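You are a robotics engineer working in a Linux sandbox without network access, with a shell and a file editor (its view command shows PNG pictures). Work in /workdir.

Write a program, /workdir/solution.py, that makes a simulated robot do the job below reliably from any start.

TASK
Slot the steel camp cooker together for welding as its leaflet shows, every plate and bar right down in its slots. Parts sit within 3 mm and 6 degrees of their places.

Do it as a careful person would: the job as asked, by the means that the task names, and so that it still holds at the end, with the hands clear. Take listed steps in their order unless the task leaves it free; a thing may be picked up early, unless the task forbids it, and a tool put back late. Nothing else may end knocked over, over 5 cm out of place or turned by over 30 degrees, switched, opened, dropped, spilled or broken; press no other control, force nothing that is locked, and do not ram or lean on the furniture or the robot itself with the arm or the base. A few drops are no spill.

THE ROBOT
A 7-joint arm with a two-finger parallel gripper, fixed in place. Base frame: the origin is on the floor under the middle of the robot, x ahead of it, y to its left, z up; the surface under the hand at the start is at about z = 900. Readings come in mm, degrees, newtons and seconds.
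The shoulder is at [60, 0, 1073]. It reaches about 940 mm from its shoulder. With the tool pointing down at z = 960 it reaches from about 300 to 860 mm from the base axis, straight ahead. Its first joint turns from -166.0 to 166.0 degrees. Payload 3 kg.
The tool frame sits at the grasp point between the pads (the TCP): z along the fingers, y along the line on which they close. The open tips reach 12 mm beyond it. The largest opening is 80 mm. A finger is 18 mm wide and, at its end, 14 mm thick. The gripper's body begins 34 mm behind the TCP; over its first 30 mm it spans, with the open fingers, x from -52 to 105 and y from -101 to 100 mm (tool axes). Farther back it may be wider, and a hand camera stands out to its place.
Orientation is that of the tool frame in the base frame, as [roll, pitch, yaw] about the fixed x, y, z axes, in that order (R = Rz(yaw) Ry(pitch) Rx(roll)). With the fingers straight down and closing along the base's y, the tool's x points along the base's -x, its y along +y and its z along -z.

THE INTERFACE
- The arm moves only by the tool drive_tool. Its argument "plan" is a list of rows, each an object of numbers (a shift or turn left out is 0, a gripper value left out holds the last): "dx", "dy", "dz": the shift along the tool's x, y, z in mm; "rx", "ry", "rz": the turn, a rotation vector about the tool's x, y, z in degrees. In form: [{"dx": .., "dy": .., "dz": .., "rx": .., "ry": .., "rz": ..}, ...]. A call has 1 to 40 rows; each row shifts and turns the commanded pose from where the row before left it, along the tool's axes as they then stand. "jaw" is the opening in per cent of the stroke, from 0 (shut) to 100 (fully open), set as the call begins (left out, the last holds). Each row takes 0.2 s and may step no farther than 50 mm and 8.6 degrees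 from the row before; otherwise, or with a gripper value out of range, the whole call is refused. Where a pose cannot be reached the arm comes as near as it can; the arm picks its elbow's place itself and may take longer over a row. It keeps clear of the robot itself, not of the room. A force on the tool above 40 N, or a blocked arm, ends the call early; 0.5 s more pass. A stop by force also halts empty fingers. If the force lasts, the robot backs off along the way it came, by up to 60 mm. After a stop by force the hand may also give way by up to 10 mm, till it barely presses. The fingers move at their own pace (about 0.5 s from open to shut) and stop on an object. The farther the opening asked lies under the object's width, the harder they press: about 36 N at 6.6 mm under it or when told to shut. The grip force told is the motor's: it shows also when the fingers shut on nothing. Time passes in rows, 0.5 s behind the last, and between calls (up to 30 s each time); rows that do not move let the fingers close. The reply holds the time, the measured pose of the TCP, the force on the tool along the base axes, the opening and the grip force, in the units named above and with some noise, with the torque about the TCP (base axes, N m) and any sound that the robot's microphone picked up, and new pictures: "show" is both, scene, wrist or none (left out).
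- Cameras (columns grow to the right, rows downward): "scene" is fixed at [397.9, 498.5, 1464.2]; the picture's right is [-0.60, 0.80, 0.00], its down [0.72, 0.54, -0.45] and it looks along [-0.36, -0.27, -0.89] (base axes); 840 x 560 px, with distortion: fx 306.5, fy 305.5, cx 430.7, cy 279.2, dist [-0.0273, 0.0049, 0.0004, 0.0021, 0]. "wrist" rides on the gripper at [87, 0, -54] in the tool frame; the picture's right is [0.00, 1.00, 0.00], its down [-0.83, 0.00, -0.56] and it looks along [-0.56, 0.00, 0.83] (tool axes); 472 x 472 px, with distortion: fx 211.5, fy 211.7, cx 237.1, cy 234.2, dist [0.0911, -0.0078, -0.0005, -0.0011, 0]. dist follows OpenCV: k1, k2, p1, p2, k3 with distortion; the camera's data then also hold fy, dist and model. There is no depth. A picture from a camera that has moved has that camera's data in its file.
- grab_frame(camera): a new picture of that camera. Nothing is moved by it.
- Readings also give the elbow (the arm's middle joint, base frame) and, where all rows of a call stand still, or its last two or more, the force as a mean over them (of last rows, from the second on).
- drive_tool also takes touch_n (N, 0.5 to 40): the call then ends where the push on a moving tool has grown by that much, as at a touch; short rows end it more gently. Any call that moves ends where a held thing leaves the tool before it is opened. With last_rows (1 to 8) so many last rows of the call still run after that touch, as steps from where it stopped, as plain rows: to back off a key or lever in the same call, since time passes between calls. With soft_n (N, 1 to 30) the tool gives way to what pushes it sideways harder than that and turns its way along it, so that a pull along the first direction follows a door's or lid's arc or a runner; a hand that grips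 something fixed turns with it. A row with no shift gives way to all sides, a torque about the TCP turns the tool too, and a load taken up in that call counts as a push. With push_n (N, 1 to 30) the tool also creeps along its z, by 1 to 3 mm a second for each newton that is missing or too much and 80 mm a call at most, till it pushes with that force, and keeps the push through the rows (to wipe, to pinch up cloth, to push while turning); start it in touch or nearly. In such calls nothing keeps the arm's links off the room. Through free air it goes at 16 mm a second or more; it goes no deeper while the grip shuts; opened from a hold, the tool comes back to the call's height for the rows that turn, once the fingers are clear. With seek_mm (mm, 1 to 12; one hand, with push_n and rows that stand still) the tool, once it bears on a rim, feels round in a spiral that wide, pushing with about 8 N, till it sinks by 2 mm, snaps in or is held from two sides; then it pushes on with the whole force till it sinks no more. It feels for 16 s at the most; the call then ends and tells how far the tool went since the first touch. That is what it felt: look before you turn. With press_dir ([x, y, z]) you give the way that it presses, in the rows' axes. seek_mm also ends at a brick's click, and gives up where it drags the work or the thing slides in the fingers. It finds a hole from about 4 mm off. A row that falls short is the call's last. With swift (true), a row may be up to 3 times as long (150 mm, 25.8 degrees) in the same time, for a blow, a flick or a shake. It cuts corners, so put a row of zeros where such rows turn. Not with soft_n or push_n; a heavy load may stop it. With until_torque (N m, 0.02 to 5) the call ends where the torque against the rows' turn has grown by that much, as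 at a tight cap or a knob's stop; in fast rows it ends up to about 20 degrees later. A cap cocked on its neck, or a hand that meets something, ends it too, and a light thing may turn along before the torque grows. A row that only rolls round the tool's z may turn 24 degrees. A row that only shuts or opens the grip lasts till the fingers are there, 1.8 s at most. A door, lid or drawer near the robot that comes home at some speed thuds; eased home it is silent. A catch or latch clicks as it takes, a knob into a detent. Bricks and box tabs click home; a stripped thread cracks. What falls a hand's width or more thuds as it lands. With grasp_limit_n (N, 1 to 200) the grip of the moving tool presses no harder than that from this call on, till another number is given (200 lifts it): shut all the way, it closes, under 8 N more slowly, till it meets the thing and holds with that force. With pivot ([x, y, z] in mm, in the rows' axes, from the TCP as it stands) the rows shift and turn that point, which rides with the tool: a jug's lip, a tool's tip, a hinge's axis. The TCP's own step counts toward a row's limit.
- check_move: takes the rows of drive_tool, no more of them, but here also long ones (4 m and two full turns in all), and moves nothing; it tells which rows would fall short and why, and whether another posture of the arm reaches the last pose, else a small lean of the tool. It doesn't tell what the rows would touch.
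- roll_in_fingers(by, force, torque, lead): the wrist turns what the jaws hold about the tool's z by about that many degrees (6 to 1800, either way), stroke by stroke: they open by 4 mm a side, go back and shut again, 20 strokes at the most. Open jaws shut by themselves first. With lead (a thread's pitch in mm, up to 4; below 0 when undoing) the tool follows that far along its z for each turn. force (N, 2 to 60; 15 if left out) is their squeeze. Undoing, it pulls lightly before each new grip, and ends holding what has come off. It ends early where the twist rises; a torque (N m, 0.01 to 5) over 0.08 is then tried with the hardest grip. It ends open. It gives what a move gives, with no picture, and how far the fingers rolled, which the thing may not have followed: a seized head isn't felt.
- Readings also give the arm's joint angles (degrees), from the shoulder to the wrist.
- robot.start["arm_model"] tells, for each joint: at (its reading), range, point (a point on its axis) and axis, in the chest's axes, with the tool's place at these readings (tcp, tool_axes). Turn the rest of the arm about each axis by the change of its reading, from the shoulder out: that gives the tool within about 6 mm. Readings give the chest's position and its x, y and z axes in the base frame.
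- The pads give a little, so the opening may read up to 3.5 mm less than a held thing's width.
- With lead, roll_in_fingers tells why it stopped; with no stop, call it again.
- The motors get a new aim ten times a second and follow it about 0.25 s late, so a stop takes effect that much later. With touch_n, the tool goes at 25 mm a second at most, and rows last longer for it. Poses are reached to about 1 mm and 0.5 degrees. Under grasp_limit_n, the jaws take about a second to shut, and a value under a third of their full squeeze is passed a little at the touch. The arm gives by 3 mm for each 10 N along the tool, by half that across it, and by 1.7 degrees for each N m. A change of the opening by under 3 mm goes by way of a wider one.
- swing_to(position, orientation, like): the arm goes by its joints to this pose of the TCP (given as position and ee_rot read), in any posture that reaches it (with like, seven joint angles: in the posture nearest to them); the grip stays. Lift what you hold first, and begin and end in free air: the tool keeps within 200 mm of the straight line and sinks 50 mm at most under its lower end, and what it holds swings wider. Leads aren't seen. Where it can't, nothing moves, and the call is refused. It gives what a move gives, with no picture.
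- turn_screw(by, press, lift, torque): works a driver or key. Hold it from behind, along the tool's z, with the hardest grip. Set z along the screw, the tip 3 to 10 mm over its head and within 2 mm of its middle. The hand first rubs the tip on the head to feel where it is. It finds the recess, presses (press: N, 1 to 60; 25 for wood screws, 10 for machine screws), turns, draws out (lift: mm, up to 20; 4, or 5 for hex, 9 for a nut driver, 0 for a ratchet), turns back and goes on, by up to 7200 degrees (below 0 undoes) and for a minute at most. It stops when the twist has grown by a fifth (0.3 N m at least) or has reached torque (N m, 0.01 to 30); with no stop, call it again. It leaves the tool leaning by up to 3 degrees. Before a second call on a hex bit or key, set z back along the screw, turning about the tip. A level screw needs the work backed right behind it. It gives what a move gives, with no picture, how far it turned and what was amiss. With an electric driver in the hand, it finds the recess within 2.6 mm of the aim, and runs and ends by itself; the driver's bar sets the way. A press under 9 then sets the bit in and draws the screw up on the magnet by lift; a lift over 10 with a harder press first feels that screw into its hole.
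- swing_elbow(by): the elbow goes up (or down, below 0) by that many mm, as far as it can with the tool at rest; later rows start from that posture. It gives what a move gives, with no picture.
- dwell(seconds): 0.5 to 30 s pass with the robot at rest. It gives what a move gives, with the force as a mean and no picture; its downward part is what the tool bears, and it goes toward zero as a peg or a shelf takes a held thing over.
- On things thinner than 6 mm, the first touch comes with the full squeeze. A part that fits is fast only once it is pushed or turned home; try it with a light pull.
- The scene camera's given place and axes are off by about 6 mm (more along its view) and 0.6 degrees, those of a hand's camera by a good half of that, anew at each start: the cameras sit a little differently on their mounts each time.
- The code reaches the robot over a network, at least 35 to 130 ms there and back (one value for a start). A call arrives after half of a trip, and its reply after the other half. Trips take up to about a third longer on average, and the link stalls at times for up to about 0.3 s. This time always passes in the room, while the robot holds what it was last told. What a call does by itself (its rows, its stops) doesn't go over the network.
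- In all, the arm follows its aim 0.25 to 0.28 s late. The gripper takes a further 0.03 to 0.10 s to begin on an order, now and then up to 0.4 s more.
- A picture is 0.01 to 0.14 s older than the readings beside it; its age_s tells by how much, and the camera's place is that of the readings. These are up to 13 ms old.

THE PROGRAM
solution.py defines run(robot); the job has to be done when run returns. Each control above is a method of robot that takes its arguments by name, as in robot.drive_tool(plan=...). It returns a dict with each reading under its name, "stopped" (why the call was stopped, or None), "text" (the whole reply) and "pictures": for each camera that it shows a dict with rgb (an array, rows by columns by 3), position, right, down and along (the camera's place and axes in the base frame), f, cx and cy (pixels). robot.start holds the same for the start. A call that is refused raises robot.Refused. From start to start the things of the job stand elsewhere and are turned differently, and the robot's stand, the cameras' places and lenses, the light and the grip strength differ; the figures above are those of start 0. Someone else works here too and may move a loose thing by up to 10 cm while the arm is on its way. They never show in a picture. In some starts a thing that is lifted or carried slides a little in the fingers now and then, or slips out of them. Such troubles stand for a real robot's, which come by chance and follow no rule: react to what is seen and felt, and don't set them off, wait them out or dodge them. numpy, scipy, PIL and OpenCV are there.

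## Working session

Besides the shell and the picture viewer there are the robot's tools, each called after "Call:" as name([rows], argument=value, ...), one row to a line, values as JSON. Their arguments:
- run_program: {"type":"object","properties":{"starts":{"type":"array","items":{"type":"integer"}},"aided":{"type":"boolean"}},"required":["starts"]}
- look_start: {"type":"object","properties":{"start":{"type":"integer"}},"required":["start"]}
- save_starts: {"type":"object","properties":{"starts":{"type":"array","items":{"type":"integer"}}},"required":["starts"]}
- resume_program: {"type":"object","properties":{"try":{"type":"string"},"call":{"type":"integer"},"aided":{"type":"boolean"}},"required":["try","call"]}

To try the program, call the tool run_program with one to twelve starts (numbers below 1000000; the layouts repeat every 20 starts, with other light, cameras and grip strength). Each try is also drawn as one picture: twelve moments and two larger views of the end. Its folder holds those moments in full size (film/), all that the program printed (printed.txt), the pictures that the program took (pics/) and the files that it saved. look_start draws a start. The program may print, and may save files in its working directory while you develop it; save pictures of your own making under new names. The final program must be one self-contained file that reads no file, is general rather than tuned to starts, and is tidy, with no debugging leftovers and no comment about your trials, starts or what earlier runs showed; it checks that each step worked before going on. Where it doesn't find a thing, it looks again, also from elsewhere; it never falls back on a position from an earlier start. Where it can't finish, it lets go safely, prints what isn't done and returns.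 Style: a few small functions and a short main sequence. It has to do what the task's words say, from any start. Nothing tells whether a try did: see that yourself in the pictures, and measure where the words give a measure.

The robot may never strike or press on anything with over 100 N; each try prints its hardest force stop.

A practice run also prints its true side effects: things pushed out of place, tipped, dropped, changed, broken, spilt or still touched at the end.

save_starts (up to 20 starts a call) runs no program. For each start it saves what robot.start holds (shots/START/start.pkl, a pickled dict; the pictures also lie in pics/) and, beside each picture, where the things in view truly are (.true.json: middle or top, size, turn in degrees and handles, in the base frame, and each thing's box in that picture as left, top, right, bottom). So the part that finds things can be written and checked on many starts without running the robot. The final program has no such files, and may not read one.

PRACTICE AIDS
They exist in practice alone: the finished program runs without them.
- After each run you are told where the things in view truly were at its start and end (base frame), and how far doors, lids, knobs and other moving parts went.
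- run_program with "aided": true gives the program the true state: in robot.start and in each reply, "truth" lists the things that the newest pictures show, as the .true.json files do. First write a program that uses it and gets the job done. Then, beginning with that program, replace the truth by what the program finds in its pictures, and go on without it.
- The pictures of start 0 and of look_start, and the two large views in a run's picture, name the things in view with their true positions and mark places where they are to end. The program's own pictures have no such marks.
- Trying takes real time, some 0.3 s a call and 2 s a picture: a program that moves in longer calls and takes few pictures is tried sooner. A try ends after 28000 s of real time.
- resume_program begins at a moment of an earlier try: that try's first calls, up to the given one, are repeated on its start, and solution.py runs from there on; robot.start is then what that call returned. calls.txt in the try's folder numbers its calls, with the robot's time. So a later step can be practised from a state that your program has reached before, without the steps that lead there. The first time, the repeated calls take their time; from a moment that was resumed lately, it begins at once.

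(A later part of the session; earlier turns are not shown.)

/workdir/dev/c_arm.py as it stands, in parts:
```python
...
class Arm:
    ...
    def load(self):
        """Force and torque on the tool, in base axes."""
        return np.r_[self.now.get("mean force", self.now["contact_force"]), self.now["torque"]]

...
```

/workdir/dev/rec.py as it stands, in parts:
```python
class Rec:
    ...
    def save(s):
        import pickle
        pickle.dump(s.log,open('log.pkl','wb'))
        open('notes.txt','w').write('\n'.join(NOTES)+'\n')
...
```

```bash
cd /workdir && sed -n 420,780p solution.py
```

```text
            halfway = within_reach(hand_at(middle, bearing(middle) + 180 - turn))
            return self.swing(halfway, splits - 1) and self.swing(goal, splits - 1)
        self.aim = goal
        return self.arrived(reply)

    def grip(self, opening):
        self.drive(rest=4, jaw=opening / 0.8)

    def travel(self, goal, load=0.0):
        """Straight up, across, and straight down to goal, with a load hanging so far under the tool."""
        first, last = [within_reach(raised(T, max(0, TRAVEL_Z + load - T[2, 3])), 705) for T in (self.aim, goal)]
        if not (self.drive(first, rest=0) and self.swing(last) and self.drive(goal, rest=3)):
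            raise Trouble(f"the arm did not get there ({self.now['stopped'] or 'out of reach'})")

    def steer(self, goal, **options):
        """A short move that makes up for what the arm now falls behind its aim."""
        return self.drive(goal @ inv(self.tool) @ self.aim, **options)

    def touch(self, goal):
        """Goes slowly toward goal till it touches something. Returns False if it does not."""
        return not self.steer(goal, pace=1, touch_n=3)

    def rise(self, height):
        return self.drive(within_reach(raised(self.aim, height), 715), pace=6, touch_n=25)


# ---------------------------------------------------------------- finding the parts

CELL = 2.0
SURE_FIT, GOOD_FIT, FAIR_FIT = 0.85, 0.58, 0.48
SURVEY = [(180, 10, 400, 22), (100, 15, 340, 20), (100, 0, 200, 25), (150, 15, 230, 12),
          (230, -10, 190, 35), (275, 15, 340, 20), (345, 0, 200, 20)]
CLOSER_LOOK = [(side, 5, 320, 22) for side in (85, 175, 265, 355)]


def edge_map(views, points):
    """The views' mean edge strength on a level grid of points, as a vector at twice the edge's angle."""
    total, count = np.zeros((*points.shape[:2], 2), np.float32), np.zeros(points.shape[:2], np.float32)
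    for view in views:
        uv = view.project(points)
        image, shown = sample(view.light ** 0.3, uv), view.shows(uv)
        gx, gy = cv2.Sobel(image, -1, 1, 0), cv2.Sobel(image, -1, 0, 1)
        edge = np.dstack([(gy * gy - gx * gx).sum(2), -2 * (gx * gy).sum(2)])
        total += edge * (shown / (norm(edge, axis=2) + 0.25))[..., None]
        count += shown
    return total / np.maximum(count, 0.6 * len(views))[..., None]


def likely_places(views, shape, centre, radius, row=(0,), count=4, top=None):
    """Upright poses around centre, best first, where the views show the tops of a row of that shape."""
    ticks = np.arange(-radius, radius, CELL)
    points = np.dstack(np.meshgrid(centre[0] + ticks, centre[1] + ticks, [top or shape.top]))
    edges, on_top = edge_map(views, points), shape.points[:, 2] > -0.01
    tops = np.vstack([shape.points[on_top] + (0, y, 0) for y in row])
    angles = np.tile(heading(shape.along[on_top].T), len(row))
    best, yaws = np.zeros((2, len(ticks), len(ticks)))
    for yaw in range(0, 180, 3):
        cells, doubled = np.round(apply(pose(yaw=yaw), tops) / CELL).astype(int), np.radians(2 * (angles + yaw))
        half = abs(cells).max()
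        kernel = np.zeros((2, 2 * half + 1, 2 * half + 1), np.float32)
        kernel[:, half + cells[:, 1], half + cells[:, 0]] = np.cos(doubled), np.sin(doubled)
        score = sum(cv2.filter2D(edges[..., i], -1, kernel[i], borderType=cv2.BORDER_CONSTANT) for i in (0, 1))
        yaws[score > best] = yaw
        best = np.maximum(best, score)
    for _ in range(count):
        peak = np.unravel_index(best.argmax(), best.shape)
        place = pose(points[peak], yaws[peak])
        yield place
        best[(abs(apply(inv(place), points)) < (shape.length, shape.width / 2 + 6, 1)).all(2)] = 0


def fit(views, part, others, span=4):
    """Fits a standing part that is at most span mm from where it is thought to be."""
    search(views, part, others, (span, span, 0, 0, 0, 2), 1.0)
    return refine(views, part, others, (3, 3, 1, 0.3, 0.2, 2))


def find_row(views, shape, centre, radius, others, row=(0,)):
    """The parts of that shape that stand side by side at the offsets in row; none if they aren't seen."""
    for place in likely_places(views, shape, centre, radius, row):
        parts = [Part(shape, place @ pose((0, y, 0))) for y in row]
        agreement = min(fit(views, part, others + parts) for part in parts)
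        if agreement > GOOD_FIT and all(norm((p.at - o.at)[:3, 3]) > 25 for p in parts for o in others):
            return parts
    return []


def rack_under(parts, shape):
    """The rack in which this row of parts stands."""
    x, y, _ = np.mean([part.at[:3, 3] for part in parts], axis=0)
    across = sum(facing_robot(part.at, (0, 1, 0))[:3, 1] for part in parts)
    return Part(shape, pose((x, y, shape.top), heading(across) - 90))


def resting_places(views, shape, centre, rack):
    """Poses in which a part may have come to rest: as laid out, on the bench, on the bars' rack or against it."""
    for floor in {round(shape.top - shape.height), BENCH_Z, BAR_RACK.top}:
        for place in likely_places(views, shape, centre, 260, count=6, top=floor + shape.height):
            if floor != (BENCH_Z if is_over(place, rack) else BAR_RACK.top):
                yield place
    if shape is FLAT_BAR:
        for side, slope in itertools.product((0, 180), (34, 45, 60, 75)):
            down = BAR_RACK.height / np.sin(np.radians(slope)) - shape.width / 2
            yield rack.at @ pose(yaw=side) @ pose((0, BAR_RACK.width / 2, 0), roll=-slope) @ pose((0, down, 4))


def askew_places(views, part):
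    """Poses in which a part may have come down on its foot: right under where it was, or leaning on something."""
    shape, up = part.shape, pose((0, 0, part.shape.height))
    foot = upright(part.at @ inv(up))
    yield from (raised(foot, -drop) @ up for drop in (0, 15, 30))
    if shape in PLATES:
        on_rack = raised(foot, shape.rim - foot[2, 3])
        yield from (on_rack @ pose((0, 0, -shape.sunk), pitch=pitch) @ up for pitch in (0, -9, 9))
        yield from (on_rack @ pose(roll=roll) @ up for roll in range(-44, 45, 4))
    if shape is GRATE:
        for place in likely_places(views, shape, foot[:3, 3], 260, count=2, top=shape.top + 4):
            for pitch, roll in itertools.product((0, -12, 12, -24, 24), repeat=2):
                yield place @ pose(pitch=pitch, roll=roll)


def is_over(T, part, margin=0):
    x, y = abs(offset(part.at, T)[:2]) - margin
    return x < part.shape.length / 2 and y < part.shape.width / 2


def is_among(part, others):
    """Whether what was taken for the part is one of the others."""
    middle = part.at @ pose((0, 0, -part.shape.height / 2))
    return any(is_over(middle, other, 5) and abs((part.at - other.at)[2, 3]) < 20
               for other in others if other.shape not in (BASE, BAR_RACK, PLATE_RACK))


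def tint(views, part, others=()):
    """Blue over red along the part's top, half as much again for steel as for wood; 0 if it is mostly hidden."""
    half, aside = part.shape.length / 2 - 4, max(0, part.shape.width / 2 - 4)
    points = apply(part.at, [(x, y, 0) for x in np.linspace(-half, half, 20) for y in (-aside, aside)])
    colours = np.vstack([sample(view.rgb, view.project(points)[None]) for view in views])
    seen = np.array([view.sees(points, others) for view in views])
    return np.median(colours[seen, 2] / (abs(colours[seen, 0]) + 1)) if seen.mean() > 0.4 else 0


def find_stray(views, shapes, centre, others, rack, wood):
    """A part of one of these shapes that was moved or has fallen near centre, or None. Wood is the rack's tint."""
    found = [(FAIR_FIT, None)]
    for shape in shapes:
        for place, aside, yaw in itertools.product(resting_places(views, shape, centre, rack), (-4, 0, 4), (0, 180)):
            part = Part(shape, place @ pose((0, aside, 0), yaw))
            if tint(views, part, others) > 1.25 * wood:
                search(views, part, others, (24, 1.5, 0, 0, 0, 0), 1.5)
                agreement = fit(views, part, others, span=1)
                if not is_among(part, others) and tint(views, part, others) > 1.3 * wood:
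                    found.append((agreement, part))
    return max(found, key=lambda candidate: candidate[0])[1]


def find_askew(views, part, others):
    """The part, standing or leaning near where it was let go; None if it isn't there."""
    found = [(GOOD_FIT, None)]
    for place in askew_places(views, part):
        seen = Part(part.shape, place)
        for span in (24, 9, 7.5, 0, 0, 0), (6, 6, 6, 0, 0, 0), (1.5, 1.5, 1.5, 3, 3, 3):
            search(views, seen, others, span, 1.5)
        agreement = refine(views, seen, others, (3,) * 6)
        if seen.at[2, 3] > part.shape.top - 12 and not is_among(seen, others):
            found.append((agreement, seen))
            if agreement > SURE_FIT:
                break
    return max(found, key=lambda candidate: candidate[0])[1]


def base_as_seen(view, near):
    """How well and where one view, from a camera that may sit some way off, shows the base."""
    seen = Part(BASE, near)
    search([view], seen, [], (21, 21, 0, 0, 0, 3), 1.5)
    search([view], seen, [], (15, 15, 18, 0, 0, 0), 1.5)
    return refine([view], seen, [], (5, 5, 8, 1, 1, 2)), seen.at


def calibrate(views, base):
    """Fits the hand camera's mounting, and the base, to views of the base from all round."""
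    slopes, shifts = [np.zeros((1, 12))], [0]
    for view in views:
        agreement, seen = base_as_seen(view, base.at)
        if agreement > GOOD_FIT:
            edges = Edges(view, base, [], 1)
            slopes.append(edges.slopes())
            shifts.append(edges.shift(apply(seen, edges.points)))
    slopes, shifts = np.vstack(slopes), np.hstack(shifts)
    stiffness = 1 / np.array([10, 10, 2, 1e-4, 1e-4, 5, 4, 4, 7, 0.5, 0.5, 0.5]) ** 2
    step = np.linalg.solve(slopes.T @ slopes + np.diag(stiffness), slopes.T @ shifts)
    base.at = base.at @ twist(step[:6])
    views[0].mounting[:] = views[0].mounting @ twist(step[6:])
    return refine(views, base, [], (5, 5, 2, 0, 0, 2), (3, 3, 5, 0.5, 0.5, 0.5))


def base_candidates(view, centre, radius, count):
    """The places within the arm's range where one view may show the base, best first."""
    found = []
    for rank, place in enumerate(likely_places([view], BASE, centre, radius, count=count)):
        agreement, _ = base_as_seen(view, place)
        if agreement > GOOD_FIT and 350 < norm(place[:2, 3] - SHOULDER[:2]) < 850:
            found.append((agreement - 0.02 * rank, place))
    return [place for _, place in sorted(found, key=lambda candidate: -candidate[0])]


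def base_near(arm, spot):
    """Looks down on the spot, and from all round on the base that it sees there. Returns the base and the views."""
    views = [arm.look_at(spot, *SURVEY[0])]
    for place in base_candidates(views[0], spot, 400, 3)[:1]:
        base = Part(BASE, place)
        views += [arm.look_at(base.at[:3, 3], *how) for how in SURVEY[1:]]
        calibrate(views, base)
        agreement = calibrate(views, base)
        if agreement > GOOD_FIT + 0.1:
            return base, views
    raise Trouble("it is not there")


def find_base(arm):
    """Looks at the place that the scene picture suggests, then around the hand's start, then at less likely places."""
    start, scene = arm.tool[:3, 3], View(arm.robot.grab_frame(camera="scene")["pictures"]["scene"])
    seen = [place[:3, 3] for place in base_candidates(scene, SHOULDER + (350, 0, 0), 750, 10)]
    around = [apply(pose((*SHOULDER[:2], BASE.top), bearing(start) + turn), (550, 0, 0)) for turn in (0, -35, 35)]
    for spot in seen[:1] + around + seen[1:3]:
        try:
            return base_near(arm, spot)
        except Trouble as trouble:
            print(f"looking for the base: {trouble}")
    raise Trouble("the base was not found")


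def find_parts(arm, base, views):
    """The loose parts: the grate on the bench, the plates and bars in their racks."""
    parts = []
    for shape, row in (SIDE, (-30, 30)), (VENT, (-30, 30)), (BAR, (-50, 0, 50)), (GRATE, (0,)):
        found = find_row(views, shape, base.at[:3, 3], 520, [base, *parts], row)
        for aside in (0, -260, 0), (0, 260, 0), (0, 0, 0):
            if not found:
                spot = apply(pose(base.at[:3, 3], bearing(base.at[:3, 3])), aside)
                closer = [arm.look_at(spot, *how) for how in CLOSER_LOOK]
                found = find_row(closer, shape, spot, 360, [base, *parts], row)
        if not found:
            raise Trouble("not all the parts were found")
        parts += found
    ends = [part for part in parts if part.shape is VENT]
    between = (ends[0].at[:3, 3] + ends[1].at[:3, 3]) / 2
    views = [arm.look_at(between, 180, 15, 170, slant) for slant in (0, 25)]
    max(ends, key=lambda end: window_shown(views, end, parts)).shape = DOOR
    return parts


def window_shown(views, plate, parts):
    """The mean contrast along the edges of the door's window, were this plate the door."""
    found = edges_in(views, Part(DOOR, plate.at), [part for part in parts if part is not plate], 1)
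    window = [(abs(edges.points[:, 0]) < 33) & (edges.points[:, 2] < -20) for edges in found]
    contrast = np.hstack([0] + [edges.contrast[inside].max(1) for edges, inside in zip(found, window)])
    return np.mean(contrast / (contrast + 0.5))


def clutter(views, centre):
    """Points around centre, at the height of the hand, on or under edges that all the views agree on."""
    ticks, heights = np.arange(-190, 190, CELL), BENCH_Z + np.arange(50, 165, 4)
    layers = [np.dstack(np.meshgrid(centre[0] + ticks, centre[1] + ticks, [z])) for z in heights]
    points = np.vstack([layer[norm(edge_map(views, layer), axis=2) > 0.62] for layer in layers])
    points = np.unique(np.round(points[norm((points - centre)[:, :2], axis=1) > 60] / 8) * 8, axis=0)
    return np.vstack([points - (0, 0, drop) for drop in (0, 25, 50)])


# ---------------------------------------------------------------- handling a part

# Palm, wrist and camera with a margin, as corners of boxes in the tool frame.
HAND_BOXES = [((-36, -110, -105), (36, 110, -33)), ((-60, -55, -200), (60, 55, -55)), ((30, -32, -105), (126, 32, -38))]
GRIP_DEPTH = {GRATE: 9, SIDE: 24, VENT: 24, DOOR: 24, BAR: -0.5, FLAT_BAR: -9}


def awkwardness(T, width, obstacles):
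    """How bad a tool pose is: near the end of the arm's reach or of the wrist's turn, or against something."""
    local, fingers = apply(inv(T), obstacles), ((-13, -25 - width / 2, -33), (13, 25 + width / 2, 12))
    hits = sum(((local > low) & (local < high)).all(1).sum() for low, high in [fingers, *HAND_BOXES])
    turn = abs(wrist_angle(T) + 45)
    return 2 * hits + max(0, stretch(raised(T, 25)) - 706) + 5 * max(0, turn - 157) + 0.002 * turn


def best_grip(part, places, obstacles, bumps):
    """The grip (the tool in the part's frame) and the one of the places that suit the arm best.

    Bumps are tool poses at which the hand has met something.
    """
    choices = []
    shifts = (0, -12, 12, -24, 24) if part.shape in (GRATE, FLAT_BAR) else (0,)
    leans = (0,) if part.shape is FLAT_BAR else (0, 7, -7, 14, -14, 20, -20)
    for shift, yaw, lean, place in itertools.product(shifts, (0, 180), leans, places):
        depth = min(GRIP_DEPTH[part.shape] - 0.12 * abs(lean), 24 - 0.4 * abs(lean))
        grip = hand_at((shift, 0, -depth), yaw, lean)
        palms = np.array([apply(T, (20, 0, -80))[:2] for T in [part.at @ grip, *bumps]])
        cost = sum(awkwardness(at @ grip, part.shape.width, obstacles) for at in (part.at, place))
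        cost += 2 * np.maximum(0, 40 - norm(palms[1:] - palms[0], axis=1)).sum()
        choices.append((cost + 0.3 * abs(shift) + 0.2 * abs(lean) - 0.05 * lean, grip, place))
    return min(choices, key=lambda choice: choice[0])[1:]


class Hand:
    """Takes, carries and sets down parts. Held is the pose of the part in the fingers, in the tool frame."""

    def __init__(self, arm):
        self.arm, self.part, self.held, self.bumps = arm, None, None, []

    @property
    def carried(self):
        return self.arm.tool @ self.held

    def holds(self):
        """Whether the part is still in the fingers. If it has gone, it is taken to be where it was last."""
        if self.part and abs(self.arm.opening - self.part.shape.width) > 2.5:
            self.part.at, self.part = self.carried, None
        return self.part is not None

    def check(self):
        if not self.holds():
            raise Trouble("it is not in the fingers")

    def sight(self, part, others):
        """Makes sure from close by that the part is where it is thought to be, and corrects its pose."""
        seen = Part(part.shape, part.at)
        agreement = refine([self.arm.look()], seen, others, (1.5, 3, 0.5, 0.3, 0.1, 2))
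        if agreement < FAIR_FIT:
            raise Trouble("it is no longer where it was")
        part.at = seen.at

    def approach(self, part, grip, others):
        """Comes down to the grip with open fingers, looking at the part on the way."""
        self.arm.grip(part.shape.width + 15)
        self.arm.travel(within_reach(raised(part.at @ grip, max(60, BENCH_Z + 150 - part.at[2, 3])), 712))
        for height in (30, 0, 0):
            self.sight(part, others)
            if not self.arm.steer(within_reach(raised(part.at @ grip, height), 715), pace=3.5, touch_n=5):
                self.bumps.append(self.arm.tool)
                raise Trouble("the hand met something")

    def set_upright(self, plate, grip, others):
        """Hooks a finger behind the top of a leaning plate, swings it up on its foot and ends at the grip."""
        lean, height, shallow = roll_of(plate.at), plate.shape.height, 6 - grip[2, 3]
        self.approach(plate, pose(roll=-lean) @ pose((0, 6 * np.sign(lean), shallow)) @ grip, others)
        foot, path = plate.at @ pose((0, 0, -height)) @ pose(roll=-lean), []
        for share in np.linspace(1, 0, 11):
            top = apply(pose(roll=share * lean), (0, 0, height))
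            path.append(foot @ pose(top + (0, 7.5 * np.sign(lean), shallow * min(1, 1.4 * share))) @ grip)
        path.append(foot @ pose((0, 0, height)) @ grip)
        plate.at = foot @ pose((0, 0, height))
        if not self.arm.drive(*[within_reach(T, 712) for T in path], pace=2.5, touch_n=15):
            raise Trouble("it could not be set upright")
        self.sight(plate, others)

    def close_on(self, part, grip):
        self.arm.grip(0)
        self.part, self.held = part, inv(grip)
        self.held = self.held @ twist(offset(self.carried, part.at) * (1, 0, 1, 0, 1, 0))
        self.check()

    def carry(self, over, doubt=1):
```

```bash
cd /workdir && sed -n 780,1113p solution.py
```

```text
    def carry(self, over, doubt=1):
        """Takes the part to a pose over its place and sees from two sides whether it has slid in the fingers."""
        arm, shape, views = self.arm, self.part.shape, []
        arm.rise(30)
        for aside in (14, 0):
            self.check()
            goal = within_reach(over @ pose((aside, 0, aside)) @ inv(self.held), 712)
            arm.drive(goal, pace=4, touch_n=6) if views else arm.travel(goal, shape.height)
            views.append(arm.look())
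        self.check()
        views[0].carrier, views[0].hand = views[1].carrier, views[1].hand
        guesses = [Part(shape, self.carried @ pose((0, 0, -slid))) for slid in np.arange(0, 38, 2.5)]
        agreement = [refine(views, guess, [], (0.5 * doubt, 0.2, 2, 0.05, 0.2 * doubt, 0.05)) for guess in guesses]
        agreement[0] += 0.05
        self.held = self.held @ twist(offset(self.carried, guesses[np.argmax(agreement)].at) * (1, 0, 1, 0, 1, 0))
        return views[1]

    def set_down(self, place):
        """Lifts the part just over a place nearby, lowers it till it stands there and lets go."""
        top = max(self.carried[2, 3], place[2, 3]) + 5
        for at in (self.carried, place):
            self.arm.steer(within_reach(raised(at, top - at[2, 3]) @ inv(self.held), 715), pace=4, touch_n=15)
            self.check()
        self.arm.touch(raised(self.arm.tool, place[2, 3] - top - 6))
        self.check()
        self.let_go()

    def let_go(self):
        part, self.part = self.part, None
        part.at = self.carried
        self.arm.grip(part.shape.width + 5)


class Insertion:
    """Lowers the part in the hand into the slots at its place; entry is how far it travels in them."""

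    def __init__(self, hand, place, entry):
        self.hand, self.arm, self.place, self.entry = hand, hand.arm, place, entry
        self.foot = pose((0, 0, -hand.part.shape.height))
        self.lag, self.weight = offset(self.arm.tool, self.arm.aim), self.arm.load

    @property
    def miss(self):
        return offset(self.place @ self.foot, self.hand.carried @ self.foot)

    @property
    def push(self):
        return (self.arm.load - self.weight)[:3]

    def move(self, *shifts, pace=1.5, touch_n=18):
        mouth = apply(self.place @ self.foot, (0, 0, self.entry))
        goals = [within_reach(self.place @ pose(shift) @ inv(self.hand.held), 713, mouth) for shift in shifts]
        free = self.arm.drive(*[goal @ twist(self.lag) for goal in goals], pace=pace, rest=3, touch_n=touch_n)
        self.hand.check()
        return free

    def line_up(self):
        """Bobs over the slots, making up for the arm's lag, till the part's foot is right over them."""
        for i, height in enumerate((15, 10, 6, 9, 6, 9, 6, 9, 6, 9, 6)):
            if not self.move((0, 0, self.entry + height), pace=3, touch_n=6):
                raise Trouble("it met something over its slots")
            x, y, _, _, _, yaw = abs(self.miss)
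            if i > 1 and x < 0.8 and y + 0.7 * yaw < 0.4:
                break
            self.lag += 0.6 * (offset(self.arm.tool, self.arm.aim) - self.lag)
        self.weight = self.arm.load

    def feel(self, level):
        """Slides the part about under a light push till it sinks. Returns where it did."""
        for x, sweep in itertools.product((0, 2.5, -2.5, 4.5, -4.5), (range(0, -6, -1), range(-3, 6))):
            self.move((*self.miss[:2], level + 2), (x, sweep[0], level + 2))
            for y in sweep:
                if norm(self.push[:2]) > 6:
                    break
                self.move((x, y, level - 2.5))
                if self.push[2] < 3 and self.miss[2] < level - 1.3:
                    return self.miss[:2]
        raise Trouble("it does not enter its slots")

    def seat(self):
        self.line_up()
        shift = (0, 0)
        for _ in range(6):
            self.move(*[(*shift, height) for height in np.linspace(self.miss[2], -6, 6)], touch_n=7)
            if self.miss[2] < 4:
                self.move((*self.miss[:2], self.miss[2] - 4))
                self.arm.drive(pose(self.push * (0.15, 0.15, 0.2)) @ self.arm.aim, pace=1.5, rest=3)
                return
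            shift = self.feel(self.miss[2])
        raise Trouble("it sticks in its slots")


# ---------------------------------------------------------------- a bar that has fallen over

def fingertips_on(arm, spot, drop):
    """Sets the shut fingers down on what lies at most drop under the tool pose spot."""
    arm.grip(0)
    arm.travel(raised(spot, BENCH_Z + 150 - spot[2, 3]))
    if not (arm.steer(spot, pace=3.5, touch_n=5) and arm.touch(raised(spot, -drop))):
        raise Trouble("the fingertips did not get to it")


def drag_clear(arm, bar, grip, obstacles):
    """If the bar leans or lies too near to something, pulls it away under the fingertips. Returns whether it did."""
    level, slope = upright(bar.at), abs(bar.at[2, 1])
    x, y, z = apply(inv(level), obstacles).T
    near = y[(abs(x - grip[0, 3]) < 16) & (abs(y) < 42) & (z > 3 - 15 * slope)]
    if len(near) == 0:
        return False
    away = -np.sign(near.sum())
    fingertips_on(arm, level @ pose((0, away * max(0, 17 - abs(near).min()), 22)) @ grip, 35)
    pressed = raised(arm.aim, -2.5)
    pulled = pose(35 * away * level[:3, 1] - (0, 0, 25 * slope)) @ pressed
    arm.drive(pressed, pulled, pace=2, touch_n=20)
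    return True


def tip_up(arm, wall, grip):
    """Rolls a bar that lies before the wall (at y > 0 in its frame) up onto its edge, against the wall."""
    fingertips_on(arm, wall @ pose((0, 85, 12)) @ grip, 16)
    arm.drive(raised(arm.aim, 0.8))
    if not arm.touch(pose(-47 * wall[:3, 1]) @ arm.tool) or offset(wall, arm.tool)[1] > 50:
        raise Trouble("it could not be pushed up to the rack")
    arc = [(0, 28.5 * np.cos(a) + 2 * np.sin(a) - 30, 27.5 * np.sin(a)) for a in np.radians(np.arange(0, 91, 10))]
    arm.drive(*[pose(wall[:3, :3] @ shift) @ arm.aim for shift in arc], pace=1.5, touch_n=25)


# ---------------------------------------------------------------- the job

# The leaflet's order. Seat: the part's pose on the base. Entry: how far it travels in its slots.
Step = namedtuple("Step", "name shape seat entry")
STEPS = [Step("grate", GRATE, pose((0, 0, 23)), 7),
         Step("first side plate", SIDE, pose((0, 55, 100)), 11),
         Step("second side plate", SIDE, pose((0, -55, 100)), 11),
         Step("vent plate", VENT, pose((55, 0, 100), 90), 100),
         Step("door plate", DOOR, pose((-55, 0, 100), 90), 100),
         Step("first pot bar", BAR, pose((30, 0, 113), 90), 17),
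         Step("second pot bar", BAR, pose((0, 0, 113), 90), 17),
         Step("third pot bar", BAR, pose((-30, 0, 113), 90), 17)]


class Cooker:
    def __init__(self, arm):
        self.arm, self.hand = arm, Hand(arm)
        self.loose, self.mounted = [], []
        self.base = self.bar_rack = self.plate_rack = self.wood = self.seat = None

    def survey(self):
        self.base, views = find_base(self.arm)
        self.base.at = facing_robot(self.base.at, (-1, 0, 0))
        self.loose = find_parts(self.arm, self.base, views)
        self.bar_rack = rack_under([part for part in self.loose if part.shape is BAR], BAR_RACK)
        self.plate_rack = rack_under([part for part in self.loose if part.shape in PLATES], PLATE_RACK)
        self.wood = tint(views, self.bar_rack)
        self.loose.sort(key=lambda part: norm(part.at[:3, 3] - SHOULDER))

    def others(self, part):
        return [p for p in [self.base, self.bar_rack, self.plate_rack, *self.loose, *self.mounted] if p is not part]

    def obstacles(self, part):
        return np.vstack([apply(other.at, other.shape.points) for other in self.others(part)])

    def look_around(self, part):
        """Four pictures of the part's place, from other points after each failure."""
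        if not self.hand.holds():
            self.arm.rise(30)
            self.arm.grip(60)
        elsewhere = max(0, part.failures - 1) % 3 * np.array([14, 0, -40, 6])
        return [self.arm.look_at(np.r_[part.at[:2, 3], BASE.top], *(how + elsewhere)) for how in CLOSER_LOOK]

    def find_again(self, views, part):
        others, shapes, seen = self.others(part), BARS if part.shape in BARS else [part.shape], None
        if shapes is not BARS or is_over(part.at, self.base):
            seen = find_askew(views, part, others)
        seen = seen or find_stray(views, shapes, part.at[:3, 3], others, self.bar_rack, self.wood)
        if seen is None:
            raise Trouble("it is not to be seen where it can be picked up")
        part.shape, part.at = seen.shape, seen.at

    def stand_up(self, bar):
        """Lays a fallen bar before its rack, with its slots toward it, and tips it up."""
        if any(other.shape is BAR and not other.failures for other in self.loose):
            raise Trouble("it has fallen over and is left till the standing bars are out of the way")
        wall = self.bar_rack.at @ pose((0, BAR_RACK.width / 2, -BAR_RACK.height))
        place = wall @ pose((0, 40, FLAT_BAR.height), 180)
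        grip, _ = best_grip(bar, [place], self.obstacles(bar), self.hand.bumps)
        if drag_clear(self.arm, bar, grip, self.obstacles(bar)):
            raise Trouble("it had to be pulled clear")
        self.hand.approach(bar, raised(grip, 8), self.others(bar))
        self.arm.touch(raised(upright(bar.at) @ grip, -6))
        self.arm.rise(1.2)
        self.hand.close_on(bar, grip)
        self.arm.rise(30)
        self.arm.travel(raised(place @ grip, 30))
        self.hand.set_down(place)
        self.arm.rise(30)
        tip_up(self.arm, wall, pose(yaw=180) @ pose((-grip[0, 3], 0, 0)) @ grip)
        self.arm.rise(30)
        bar.shape, bar.at = BAR, wall @ pose((0, BAR.width / 2, BAR.height))

    def take_deeper(self, bar, grip):
        """Too little of a bar stands over its rack for a safe grip: stands it on the rack and takes it lower down."""
        rack = self.bar_rack
        _, y, z = offset(rack.at, bar.at)[:3]
        if z < 25 and is_over(bar.at, rack, 25):
            taken = np.array([200] + [offset(rack.at, other.at)[1] for other in self.loose if other is not bar])
            spots = [spot for spot in (-38, -12, 12, 38) if abs(spot - np.clip(y, -50, 50)) < 20]
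            free = max(spots, key=lambda spot: min(abs(taken - spot)))
            self.hand.set_down(pose(rack.at[:3, :3] @ (0, free - y, BAR.height - z)) @ bar.at)
        else:
            self.hand.let_go()
        self.arm.steer(bar.at @ raised(grip, -15.5), pace=2, touch_n=4)
        self.hand.close_on(bar, raised(grip, -15.5))

    def pick(self, part, step, views):
        """Takes the part, and turns its seat on the base the way round that suits the grip."""
        obstacles = self.obstacles(part)
        if part.shape is GRATE:
            obstacles = np.vstack([obstacles, clutter(views, part.at[:3, 3])])
        places = [self.base.at @ step.seat @ pose(yaw=yaw) for yaw in (0, 180)]
        lean = 0 if part.shape is GRATE else roll_of(part.at)
        grip, place = best_grip(Part(part.shape, part.at @ pose(roll=-lean)), places, obstacles, self.hand.bumps)
        self.seat = inv(self.base.at) @ place
        if part.shape in PLATES and abs(lean) > 4:
            self.hand.set_upright(part, grip, self.others(part))
        else:
            self.hand.approach(part, grip, self.others(part))
        self.hand.close_on(part, grip)
        if part.shape is BAR:
            self.take_deeper(part, grip)

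    def follow_base(self):
        """Looks whether the base has been moved, and takes what is built on it along."""
        views, was = self.look_around(self.base), self.base.at
        for view in views:
            view.hand.append(Part(self.hand.part.shape, view.carrier @ self.hand.held))
        seen = Part(BASE, was)
        if fit(views, seen, self.mounted) < GOOD_FIT:
            seen.at = next(likely_places(views, BASE, was[:3, 3], 260))
            seen.at = min((seen.at @ pose(yaw=yaw) for yaw in range(0, 360, 90)), key=lambda T: abs(offset(was, T)[5]))
            if fit(views, seen, [Part(part.shape, seen.at @ inv(was) @ part.at) for part in self.mounted]) < FAIR_FIT:
                raise Trouble("the base is not to be seen")
        move = offset(was, seen.at) * (1, 1, 0, 0, 0, 1)
        for part in [self.base, *self.mounted] if norm(move) > 1 else []:
            part.at = was @ twist(move) @ inv(was) @ part.at

    def put_in(self, entry, again):
        if again:
            self.hand.carry(raised(self.base.at @ self.seat, entry + 36))
            self.follow_base()
        view = self.hand.carry(raised(self.base.at @ self.seat, entry + 36), doubt=5 if again else 1)
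        seen, carried = Part(BASE, self.base.at), Part(self.hand.part.shape, self.hand.carried)
        agreement = refine([view], seen, [carried, *self.mounted], (2, 2, 0, 0, 0, 1))
        if not again and (agreement < 0.45 or norm(offset(self.base.at, seen.at)) > 2):
            raise Trouble("the base seems to have moved")
        Insertion(self.hand, self.base.at @ self.seat, entry).seat()
        self.hand.let_go()
        self.arm.rise(50)

    def put_back(self):
        """Sets what the hand holds down where it came from, or else on what is under it."""
        part = self.hand.part
        try:
            self.hand.carry(raised(part.at, part.shape.sunk + 36))
            Insertion(self.hand, part.at, part.shape.sunk).seat()
        except Trouble:
            self.arm.touch(raised(self.arm.tool, BENCH_Z - self.arm.tool[2, 3]))
        if self.hand.holds():
            self.hand.let_go()

    def is_seated(self, views, part, step):
        seen = Part(step.shape, self.base.at @ step.seat)
        agreement = refine(views, seen, self.others(part), (2, 2, 2, 2, 2, 2))
        error = offset(self.base.at @ step.seat, seen.at)
        return agreement > GOOD_FIT and norm(error[:3]) < 2.5 and norm(error[3:]) < 4

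    def attempt(self, part, step):
        """One go at a step, from whatever state the last one left. Every third go begins with a new grip."""
        if self.hand.holds() and (part.shape is FLAT_BAR or part.failures % 3 == 0):
            self.put_back()
        held = self.hand.holds()
        if not held:
            views = self.look_around(part) if part.failures or part.shape is GRATE else []
            if is_over(part.at, self.base) and self.is_seated(views, part, step):
                return
            if views:
                self.find_again(views, part)
            if part.shape is FLAT_BAR:
                self.stand_up(part)
            self.pick(part, step, views)
        self.put_in(step.entry, again=held)
        if not self.is_seated([self.arm.look()], part, step):
            raise Trouble("it does not look seated")

    def mount(self, step):
        """Puts in the step's part. Of like parts, another has its turn when one cannot be fetched."""
        self.hand.bumps = []
        alike = [part for part in self.loose if part.shape in (step.shape, FLAT_BAR)]
        for _ in range(10):
            part = self.hand.part or min(alike, key=lambda p: 0 if is_over(p.at, self.base) else 1 + p.failures // 2)
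            try:
                self.attempt(part, step)
            except Trouble as trouble:
                print(f"{step.name}: {trouble}")
                part.failures += 1
            else:
                part.at = self.base.at @ step.seat
                self.loose.remove(part)
                self.mounted.append(part)
                return
        raise Trouble(f"the {step.name} could not be put in")

    def inspect(self):
        views = self.look_around(self.base)
        amiss = [step.name for part, step in zip(self.mounted, STEPS) if not self.is_seated(views, part, step)]
        print("Not seen right down in its slots: " + ", ".join(amiss) if amiss else "The cooker is slotted together.")

    def give_up(self, trouble):
        if self.hand.holds():
            self.put_back()
        self.arm.rise(max(30, TRAVEL_Z - self.arm.tool[2, 3]))
        missing = [step.name for step in STEPS[len(self.mounted):]] or ["the last look at the cooker"]
        print(f"Stopped because {trouble}. Not done: {', '.join(missing)}.")


def run(robot):
    cooker = Cooker(Arm(robot))
    try:
        cooker.survey()
        for step in STEPS:
            cooker.mount(step)
        cooker.inspect()
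    except Trouble as trouble:
        cooker.give_up(trouble)
```

View /workdir/runs/044_start110/film.png

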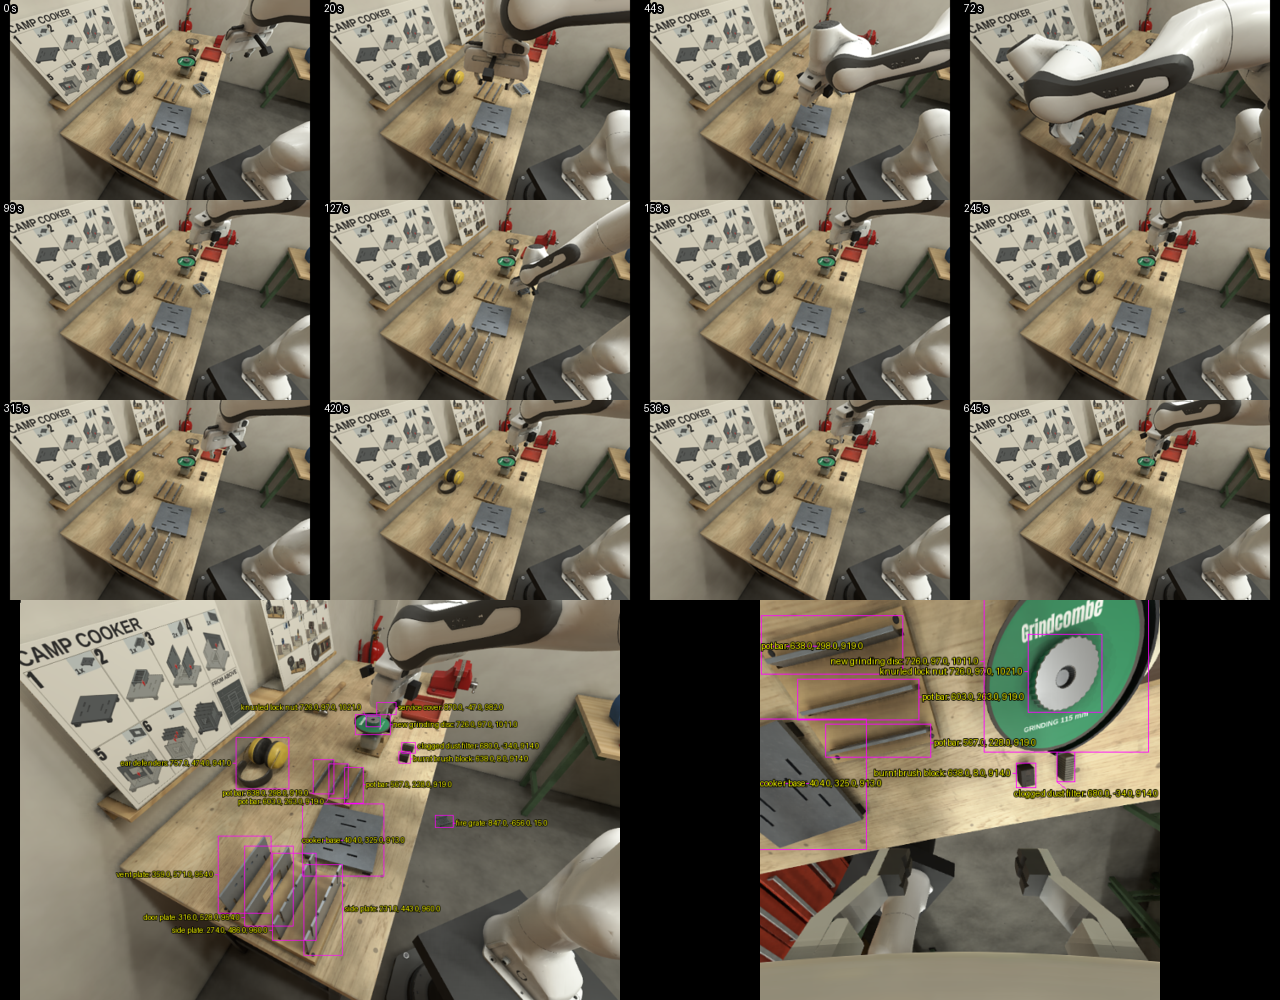

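```bash
cd /workdir; cp solution.py final_v2.py; ls runs/044_start110 runs/044_start110/pics | head -80; cut -c1-260 runs/044_start110/calls.txt | sed -n 45,85p
```

```text
runs/044_start110:
calls.txt
film
film.png
pics
printed.txt
solution.py

runs/044_start110/pics:
000_scene.json
000_scene.png
000_wrist.json
000_wrist.png
001_scene.json
001_scene.png
006_wrist.json
006_wrist.png
011_wrist.json
011_wrist.png
016_wrist.json
016_wrist.png
021_wrist.json
021_wrist.png
026_wrist.json
026_wrist.png
031_wrist.json
031_wrist.png
036_wrist.json
036_wrist.png
042_wrist.json
042_wrist.png
046_wrist.json
046_wrist.png
054_wrist.json
054_wrist.png
059_wrist.json
059_wrist.png
064_wrist.json
064_wrist.png
069_wrist.json
069_wrist.png
076_wrist.json
076_wrist.png
079_wrist.json
079_wrist.png
081_wrist.json
081_wrist.png
094_wrist.json
094_wrist.png
098_wrist.json
098_wrist.png
103_wrist.json
103_wrist.png
108_wrist.json
108_wrist.png
116_wrist.json
116_wrist.png
120_wrist.json
120_wrist.png
125_wrist.json
125_wrist.png
129_wrist.json
129_wrist.png
136_wrist.json
136_wrist.png
141_wrist.json
141_wrist.png
145_wrist.json
145_wrist.png
149_wrist.json
149_wrist.png
157_wrist.json
157_wrist.png
162_wrist.json
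162_wrist.png
166_wrist.json
166_wrist.png
170_wrist.json
170_wrist.png
177_wrist.json
45 86.5 s swing_to
46 87.9 s drive_tool
47 88.8 s drive_tool
48 89.6 s drive_tool
49 92.7 s swing_to
50 94.1 s drive_tool
51 95.0 s drive_tool
52 95.9 s drive_tool
53 98.8 s swing_to
54 100.2 s drive_tool
55 101.1 s drive_tool
56 104.4 s drive_tool
57 105.3 s drive_tool
58 110.3 s swing_to
59 112.0 s drive_tool
60 112.8 s drive_tool
61 119.2 s drive_tool
62 120.0 s drive_tool
63 123.0 s drive_tool
64 123.8 s drive_tool
65 125.1 s drive_tool
66 126.8 s drive_tool
67 129.0 s drive_tool
68 131.6 s drive_tool
69 133.9 s drive_tool
70 135.8 s drive_tool
71 136.7 s drive_tool
72 139.6 s swing_to
73 141.1 s drive_tool
74 141.9 s drive_tool
75 142.8 s drive_tool
76 145.8 s swing_to
77 147.2 s drive_tool
78 148.1 s drive_tool
79 149.0 s drive_tool
80 152.0 s swing_to
81 153.4 s drive_tool
82 154.3 s drive_tool
83 155.2 s drive_tool
84 158.1 s swing_to
85 159.6 s drive_tool
```

```bash
cd /workdir/runs/044_start110; ls film; python -c "
from PIL import Image
import json
fs=['054','069','076','081','094','103']
W=Image.new('RGB',(472*3,472*2))
for i,f in enumerate(fs):
    W.paste(Image.open(f'pics/{f}_wrist.png'),(472*(i%3),472*(i//3)))
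    j=json.load(open(f'pics/{f}_wrist.json')); print(f,j.get('position'),j.get('along'))
W.save('/tmp/w110.png')
"
```

```text
00_0s.png
01_20s.png
02_44s.png
03_72s.png
04_99s.png
05_127s.png
06_158s.png
07_245s.png
08_315s.png
09_420s.png
10_536s.png
11_645s.png
054 [528.9, 205.7, 1241.9] [0.0378, -0.4845, -0.8739]
069 [667.4, 81.7, 1242.1] [-0.486, -0.0328, -0.8733]
076 [438.5, 69.8, 1093.7] [0.5654, 0.0436, -0.8237]
081 [439.3, 69.0, 974.9] [0.5635, 0.0368, -0.8253]
094 [531.4, 204.0, 1241.5] [0.0326, -0.49, -0.8711]
103 [543.8, -59.0, 1241.6] [-0.0297, 0.4896, -0.8715]
```

View /tmp/w110.png

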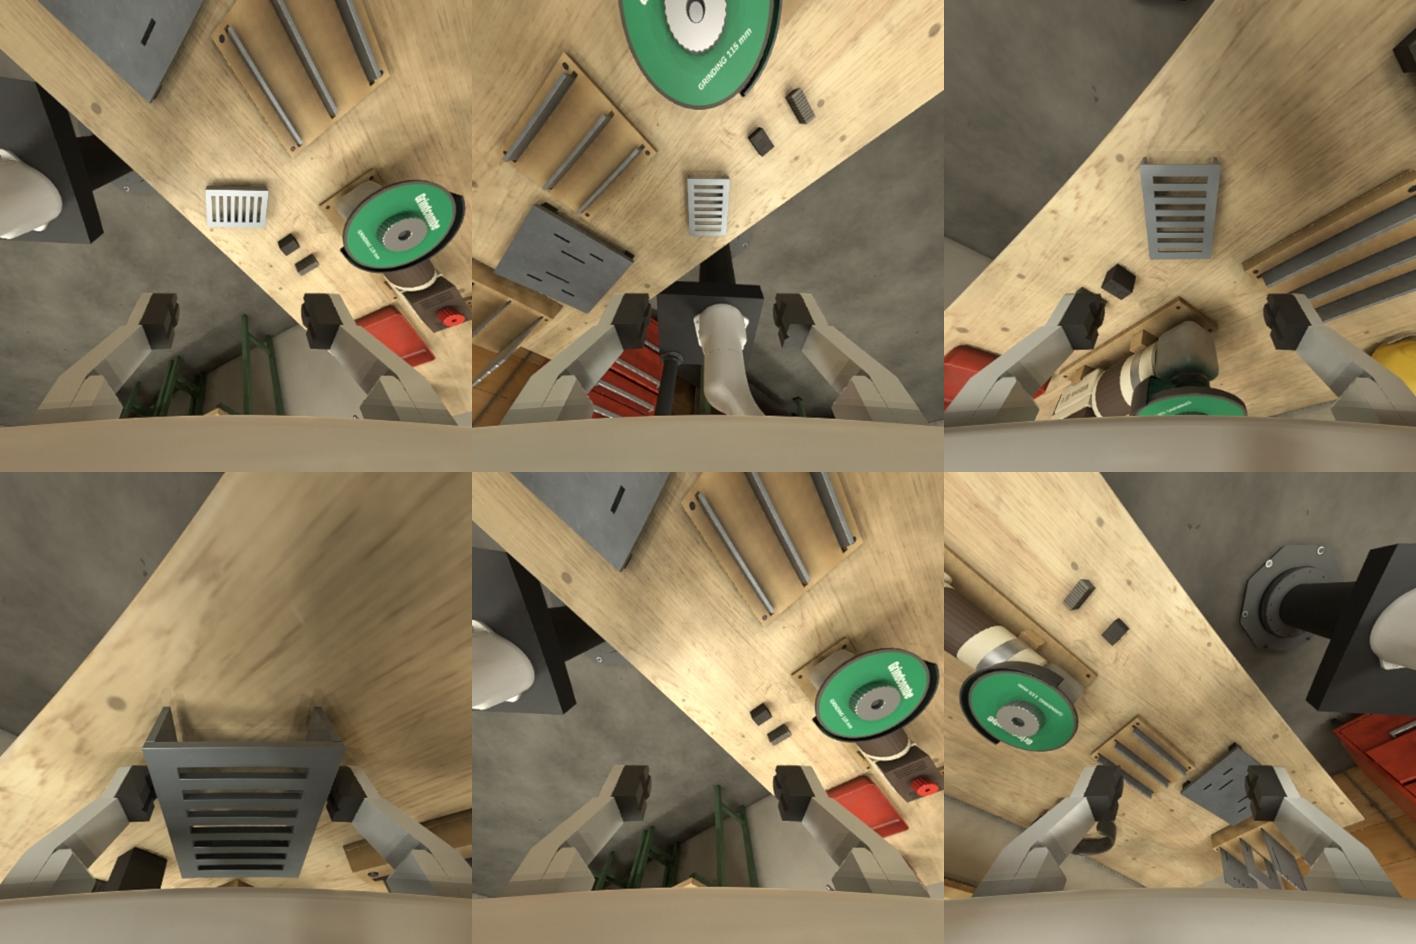

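View /workdir/runs/044_start118/film.png

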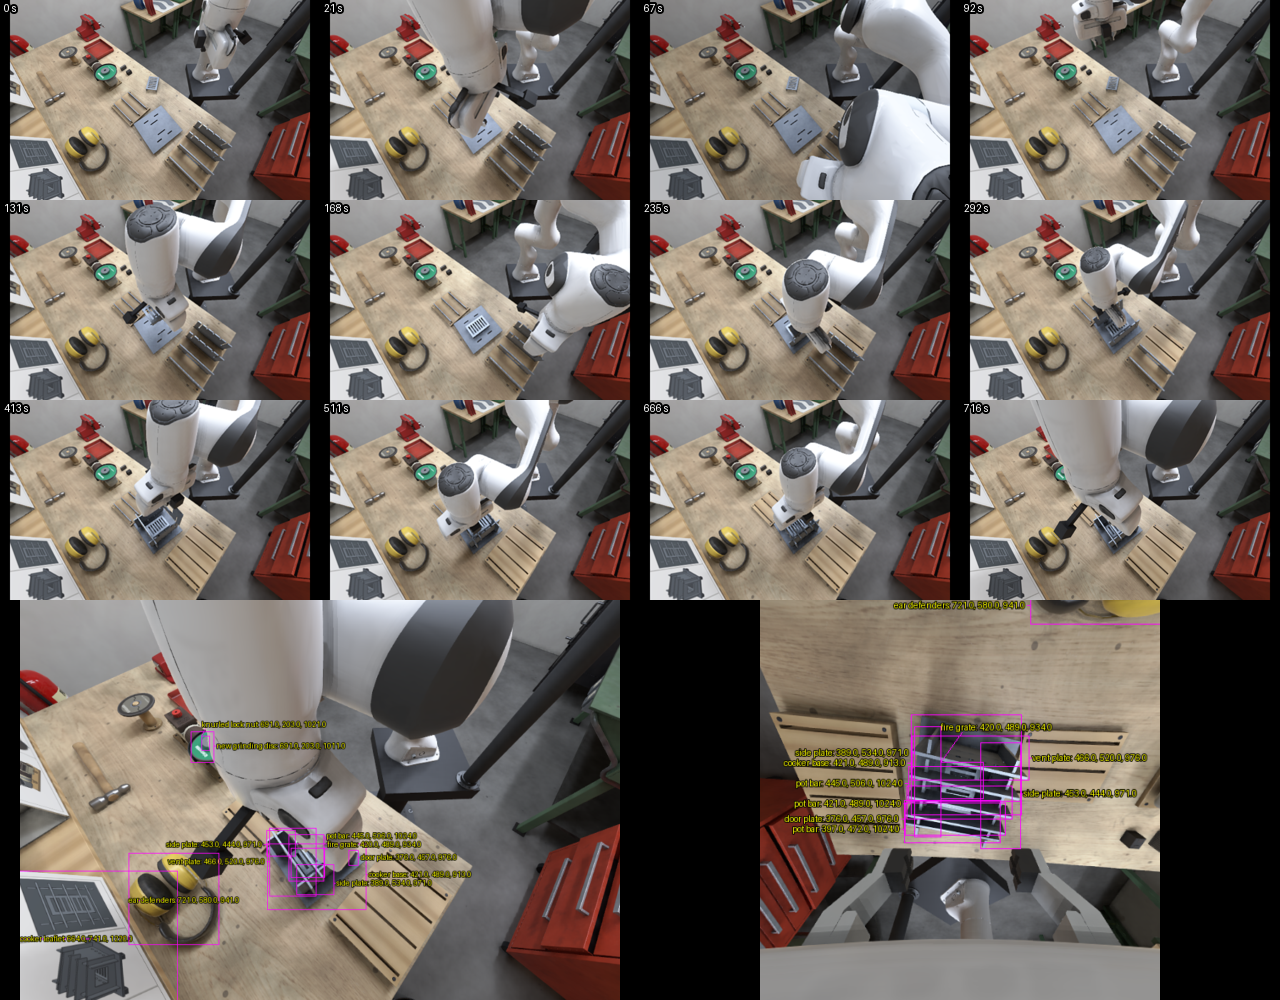

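```bash
cd /workdir/runs; grep -l "^grate: .*\(left the tool\|not in the fingers\)" */printed.txt; echo; for f in $(grep -l "^grate: .*\(left the tool\|not in the fingers\)" */printed.txt); do d=$(dirname $f); echo "== $d"; grep "^grate\|slotted\|Stopped" $f | cut -c1-120 | head -4; ls $d | tr '\n' ' '; echo; done; cat /workdir/dev/rec.py | head -60
```

```text
038_start48/printed.txt
040_start100/printed.txt
044_start110/printed.txt

== 038_start48
grate: it is not in the fingers
The cooker is slotted together.
calls.txt film film.png log.pkl notes.txt pics printed.txt solution.py 
== 040_start100
grate: the arm did not get there (stopped in row 8: the held thing left the tool; the commanded pose is now the measured
The cooker is slotted together.
calls.txt film film.png pics printed.txt solution.py 
== 044_start110
grate: the arm did not get there (stopped in row 8: the held thing left the tool; the commanded pose is now the measured
grate: it is not to be seen where it can be picked up
grate: it is not to be seen where it can be picked up
grate: it is not to be seen where it can be picked up
calls.txt film film.png pics printed.txt solution.py 

class Rec:
    """development only: records every call"""
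    def __init__(s,robot):
        s._r=robot; s.start=robot.start; s.Refused=robot.Refused; s.log=[('start',{},s._slim(robot.start))]; s.truth={}
    def _slim(s,r):
        import copy
        r=dict(r); r['pictures']={k:dict(v,rgb=cv2.imencode('.png',np.ascontiguousarray(v['rgb']))[1]) for k,v in r.get('pictures',{}).items()}
        return r
    def __getattr__(s,n):
        f=getattr(s._r,n)
        def g(**kw):
            r=f(**kw); s.log.append((n,kw,s._slim(r))); return r
        return g
    def save(s):
        import pickle
        pickle.dump(s.log,open('log.pkl','wb'))
        open('notes.txt','w').write('\n'.join(NOTES)+'\n')
NOTES=[]
np.set_printoptions(suppress=True,linewidth=200,precision=2)
def note(*a): NOTES.append(' '.join(map(str,a)))
def fmt(T): return np.r_[T[:3,3],Rotation.from_matrix(T[:3,:3]).as_euler('xyz',degrees=True)].round(2)
SH={'cooker base':BASE,'fire grate':GRATE,'side plate':SIDE,'door plate':DOOR,'vent plate':VENT,'pot bar':BAR}
def true_parts(truth):
    return [Part(SH[t['name']],pose((*t['centre'][:2],t['foot_top_z'][1]),t['yaw']+90*(t['name'] in('cooker base','fire grate')))) for t in truth if t['name'] in SH and 'yaw' in t]
def truth_offset(arm,T):
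    tr=[t for t in arm.now.get('truth') or [] if t['name'] in SH and t['name']!='cooker base']
    if not tr: return None
    t=min(tr,key=lambda t:norm(apply(inv(T),t['centre'])+(0,0,SH[t['name']].height/2)))
    return apply(inv(T),t['centre'])+(0,0,SH[t['name']].height/2), t.get('tilt')
```

```bash
cd /workdir/runs; ls 040_start100/pics | grep png | sed -n 10,26p | tr '\n' ' '; echo; ls 038_start48/pics | grep png | sed -n 10,26p | tr '\n' ' '; echo; sed -n 60,74p 040_start100/calls.txt; grep -h "left the tool\|not in the fingers" */printed.txt | cut -c1-100 | sort | uniq -c | sort -rn | head -30
```

```text
035_wrist.png 042_wrist.png 046_wrist.png 054_wrist.png 059_wrist.png 064_wrist.png 069_wrist.png 076_wrist.png 079_wrist.png 081_wrist.png 094_wrist.png 099_wrist.png 103_wrist.png 108_wrist.png 115_wrist.png 117_wrist.png 120_wrist.png 
036_wrist.png 042_wrist.png 046_wrist.png 054_wrist.png 059_wrist.png 064_wrist.png 069_wrist.png 076_wrist.png 079_wrist.png 081_wrist.png 092_wrist.png 097_wrist.png 102_wrist.png 106_wrist.png 113_wrist.png 115_wrist.png 118_wrist.png 
60 102.0 s drive_tool
61 108.2 s drive_tool
62 109.0 s drive_tool
63 111.8 s drive_tool
64 112.6 s drive_tool
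65 113.9 s drive_tool
66 115.5 s drive_tool
67 117.6 s drive_tool
68 119.7 s drive_tool
69 121.9 s drive_tool
70 123.9 s drive_tool
71 124.7 s drive_tool
72 129.4 s swing_to
73 130.8 s drive_tool
74 131.6 s drive_tool
      4 first pot bar: it is not in the fingers
      3 second pot bar: it is not in the fingers
      2 grate: the arm did not get there (stopped in row 8: the held thing left the tool; the commanded pose
      1 vent plate: the arm did not get there (stopped in row 7: the held thing left the tool; the commanded
      1 vent plate: it is not in the fingers
      1 third pot bar: the arm did not get there (the held thing left the tool; the commanded pose is now th
      1 third pot bar: the arm did not get there (stopped in row 8: the held thing left the tool; the comman
      1 grate: it is not in the fingers
      1 first side plate: the arm did not get there (stopped in row 9: the held thing left the tool; the com
      1 first pot bar: the arm did not get there (the held thing left the tool; the commanded pose is now th
```

```bash
cd /workdir/runs; python -c "
from PIL import Image
fs=[('040_start100','054'),('040_start100','094'),('038_start48','054'),('038_start48','092')]
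W=Image.new('RGB',(472*2,472*2))
for i,(d,f) in enumerate(fs):
    W.paste(Image.open(f'{d}/pics/{f}_wrist.png'),(472*(i%2),472*(i//2)))
W.save('/tmp/wg.png')
"
```

```text
(no output)
```

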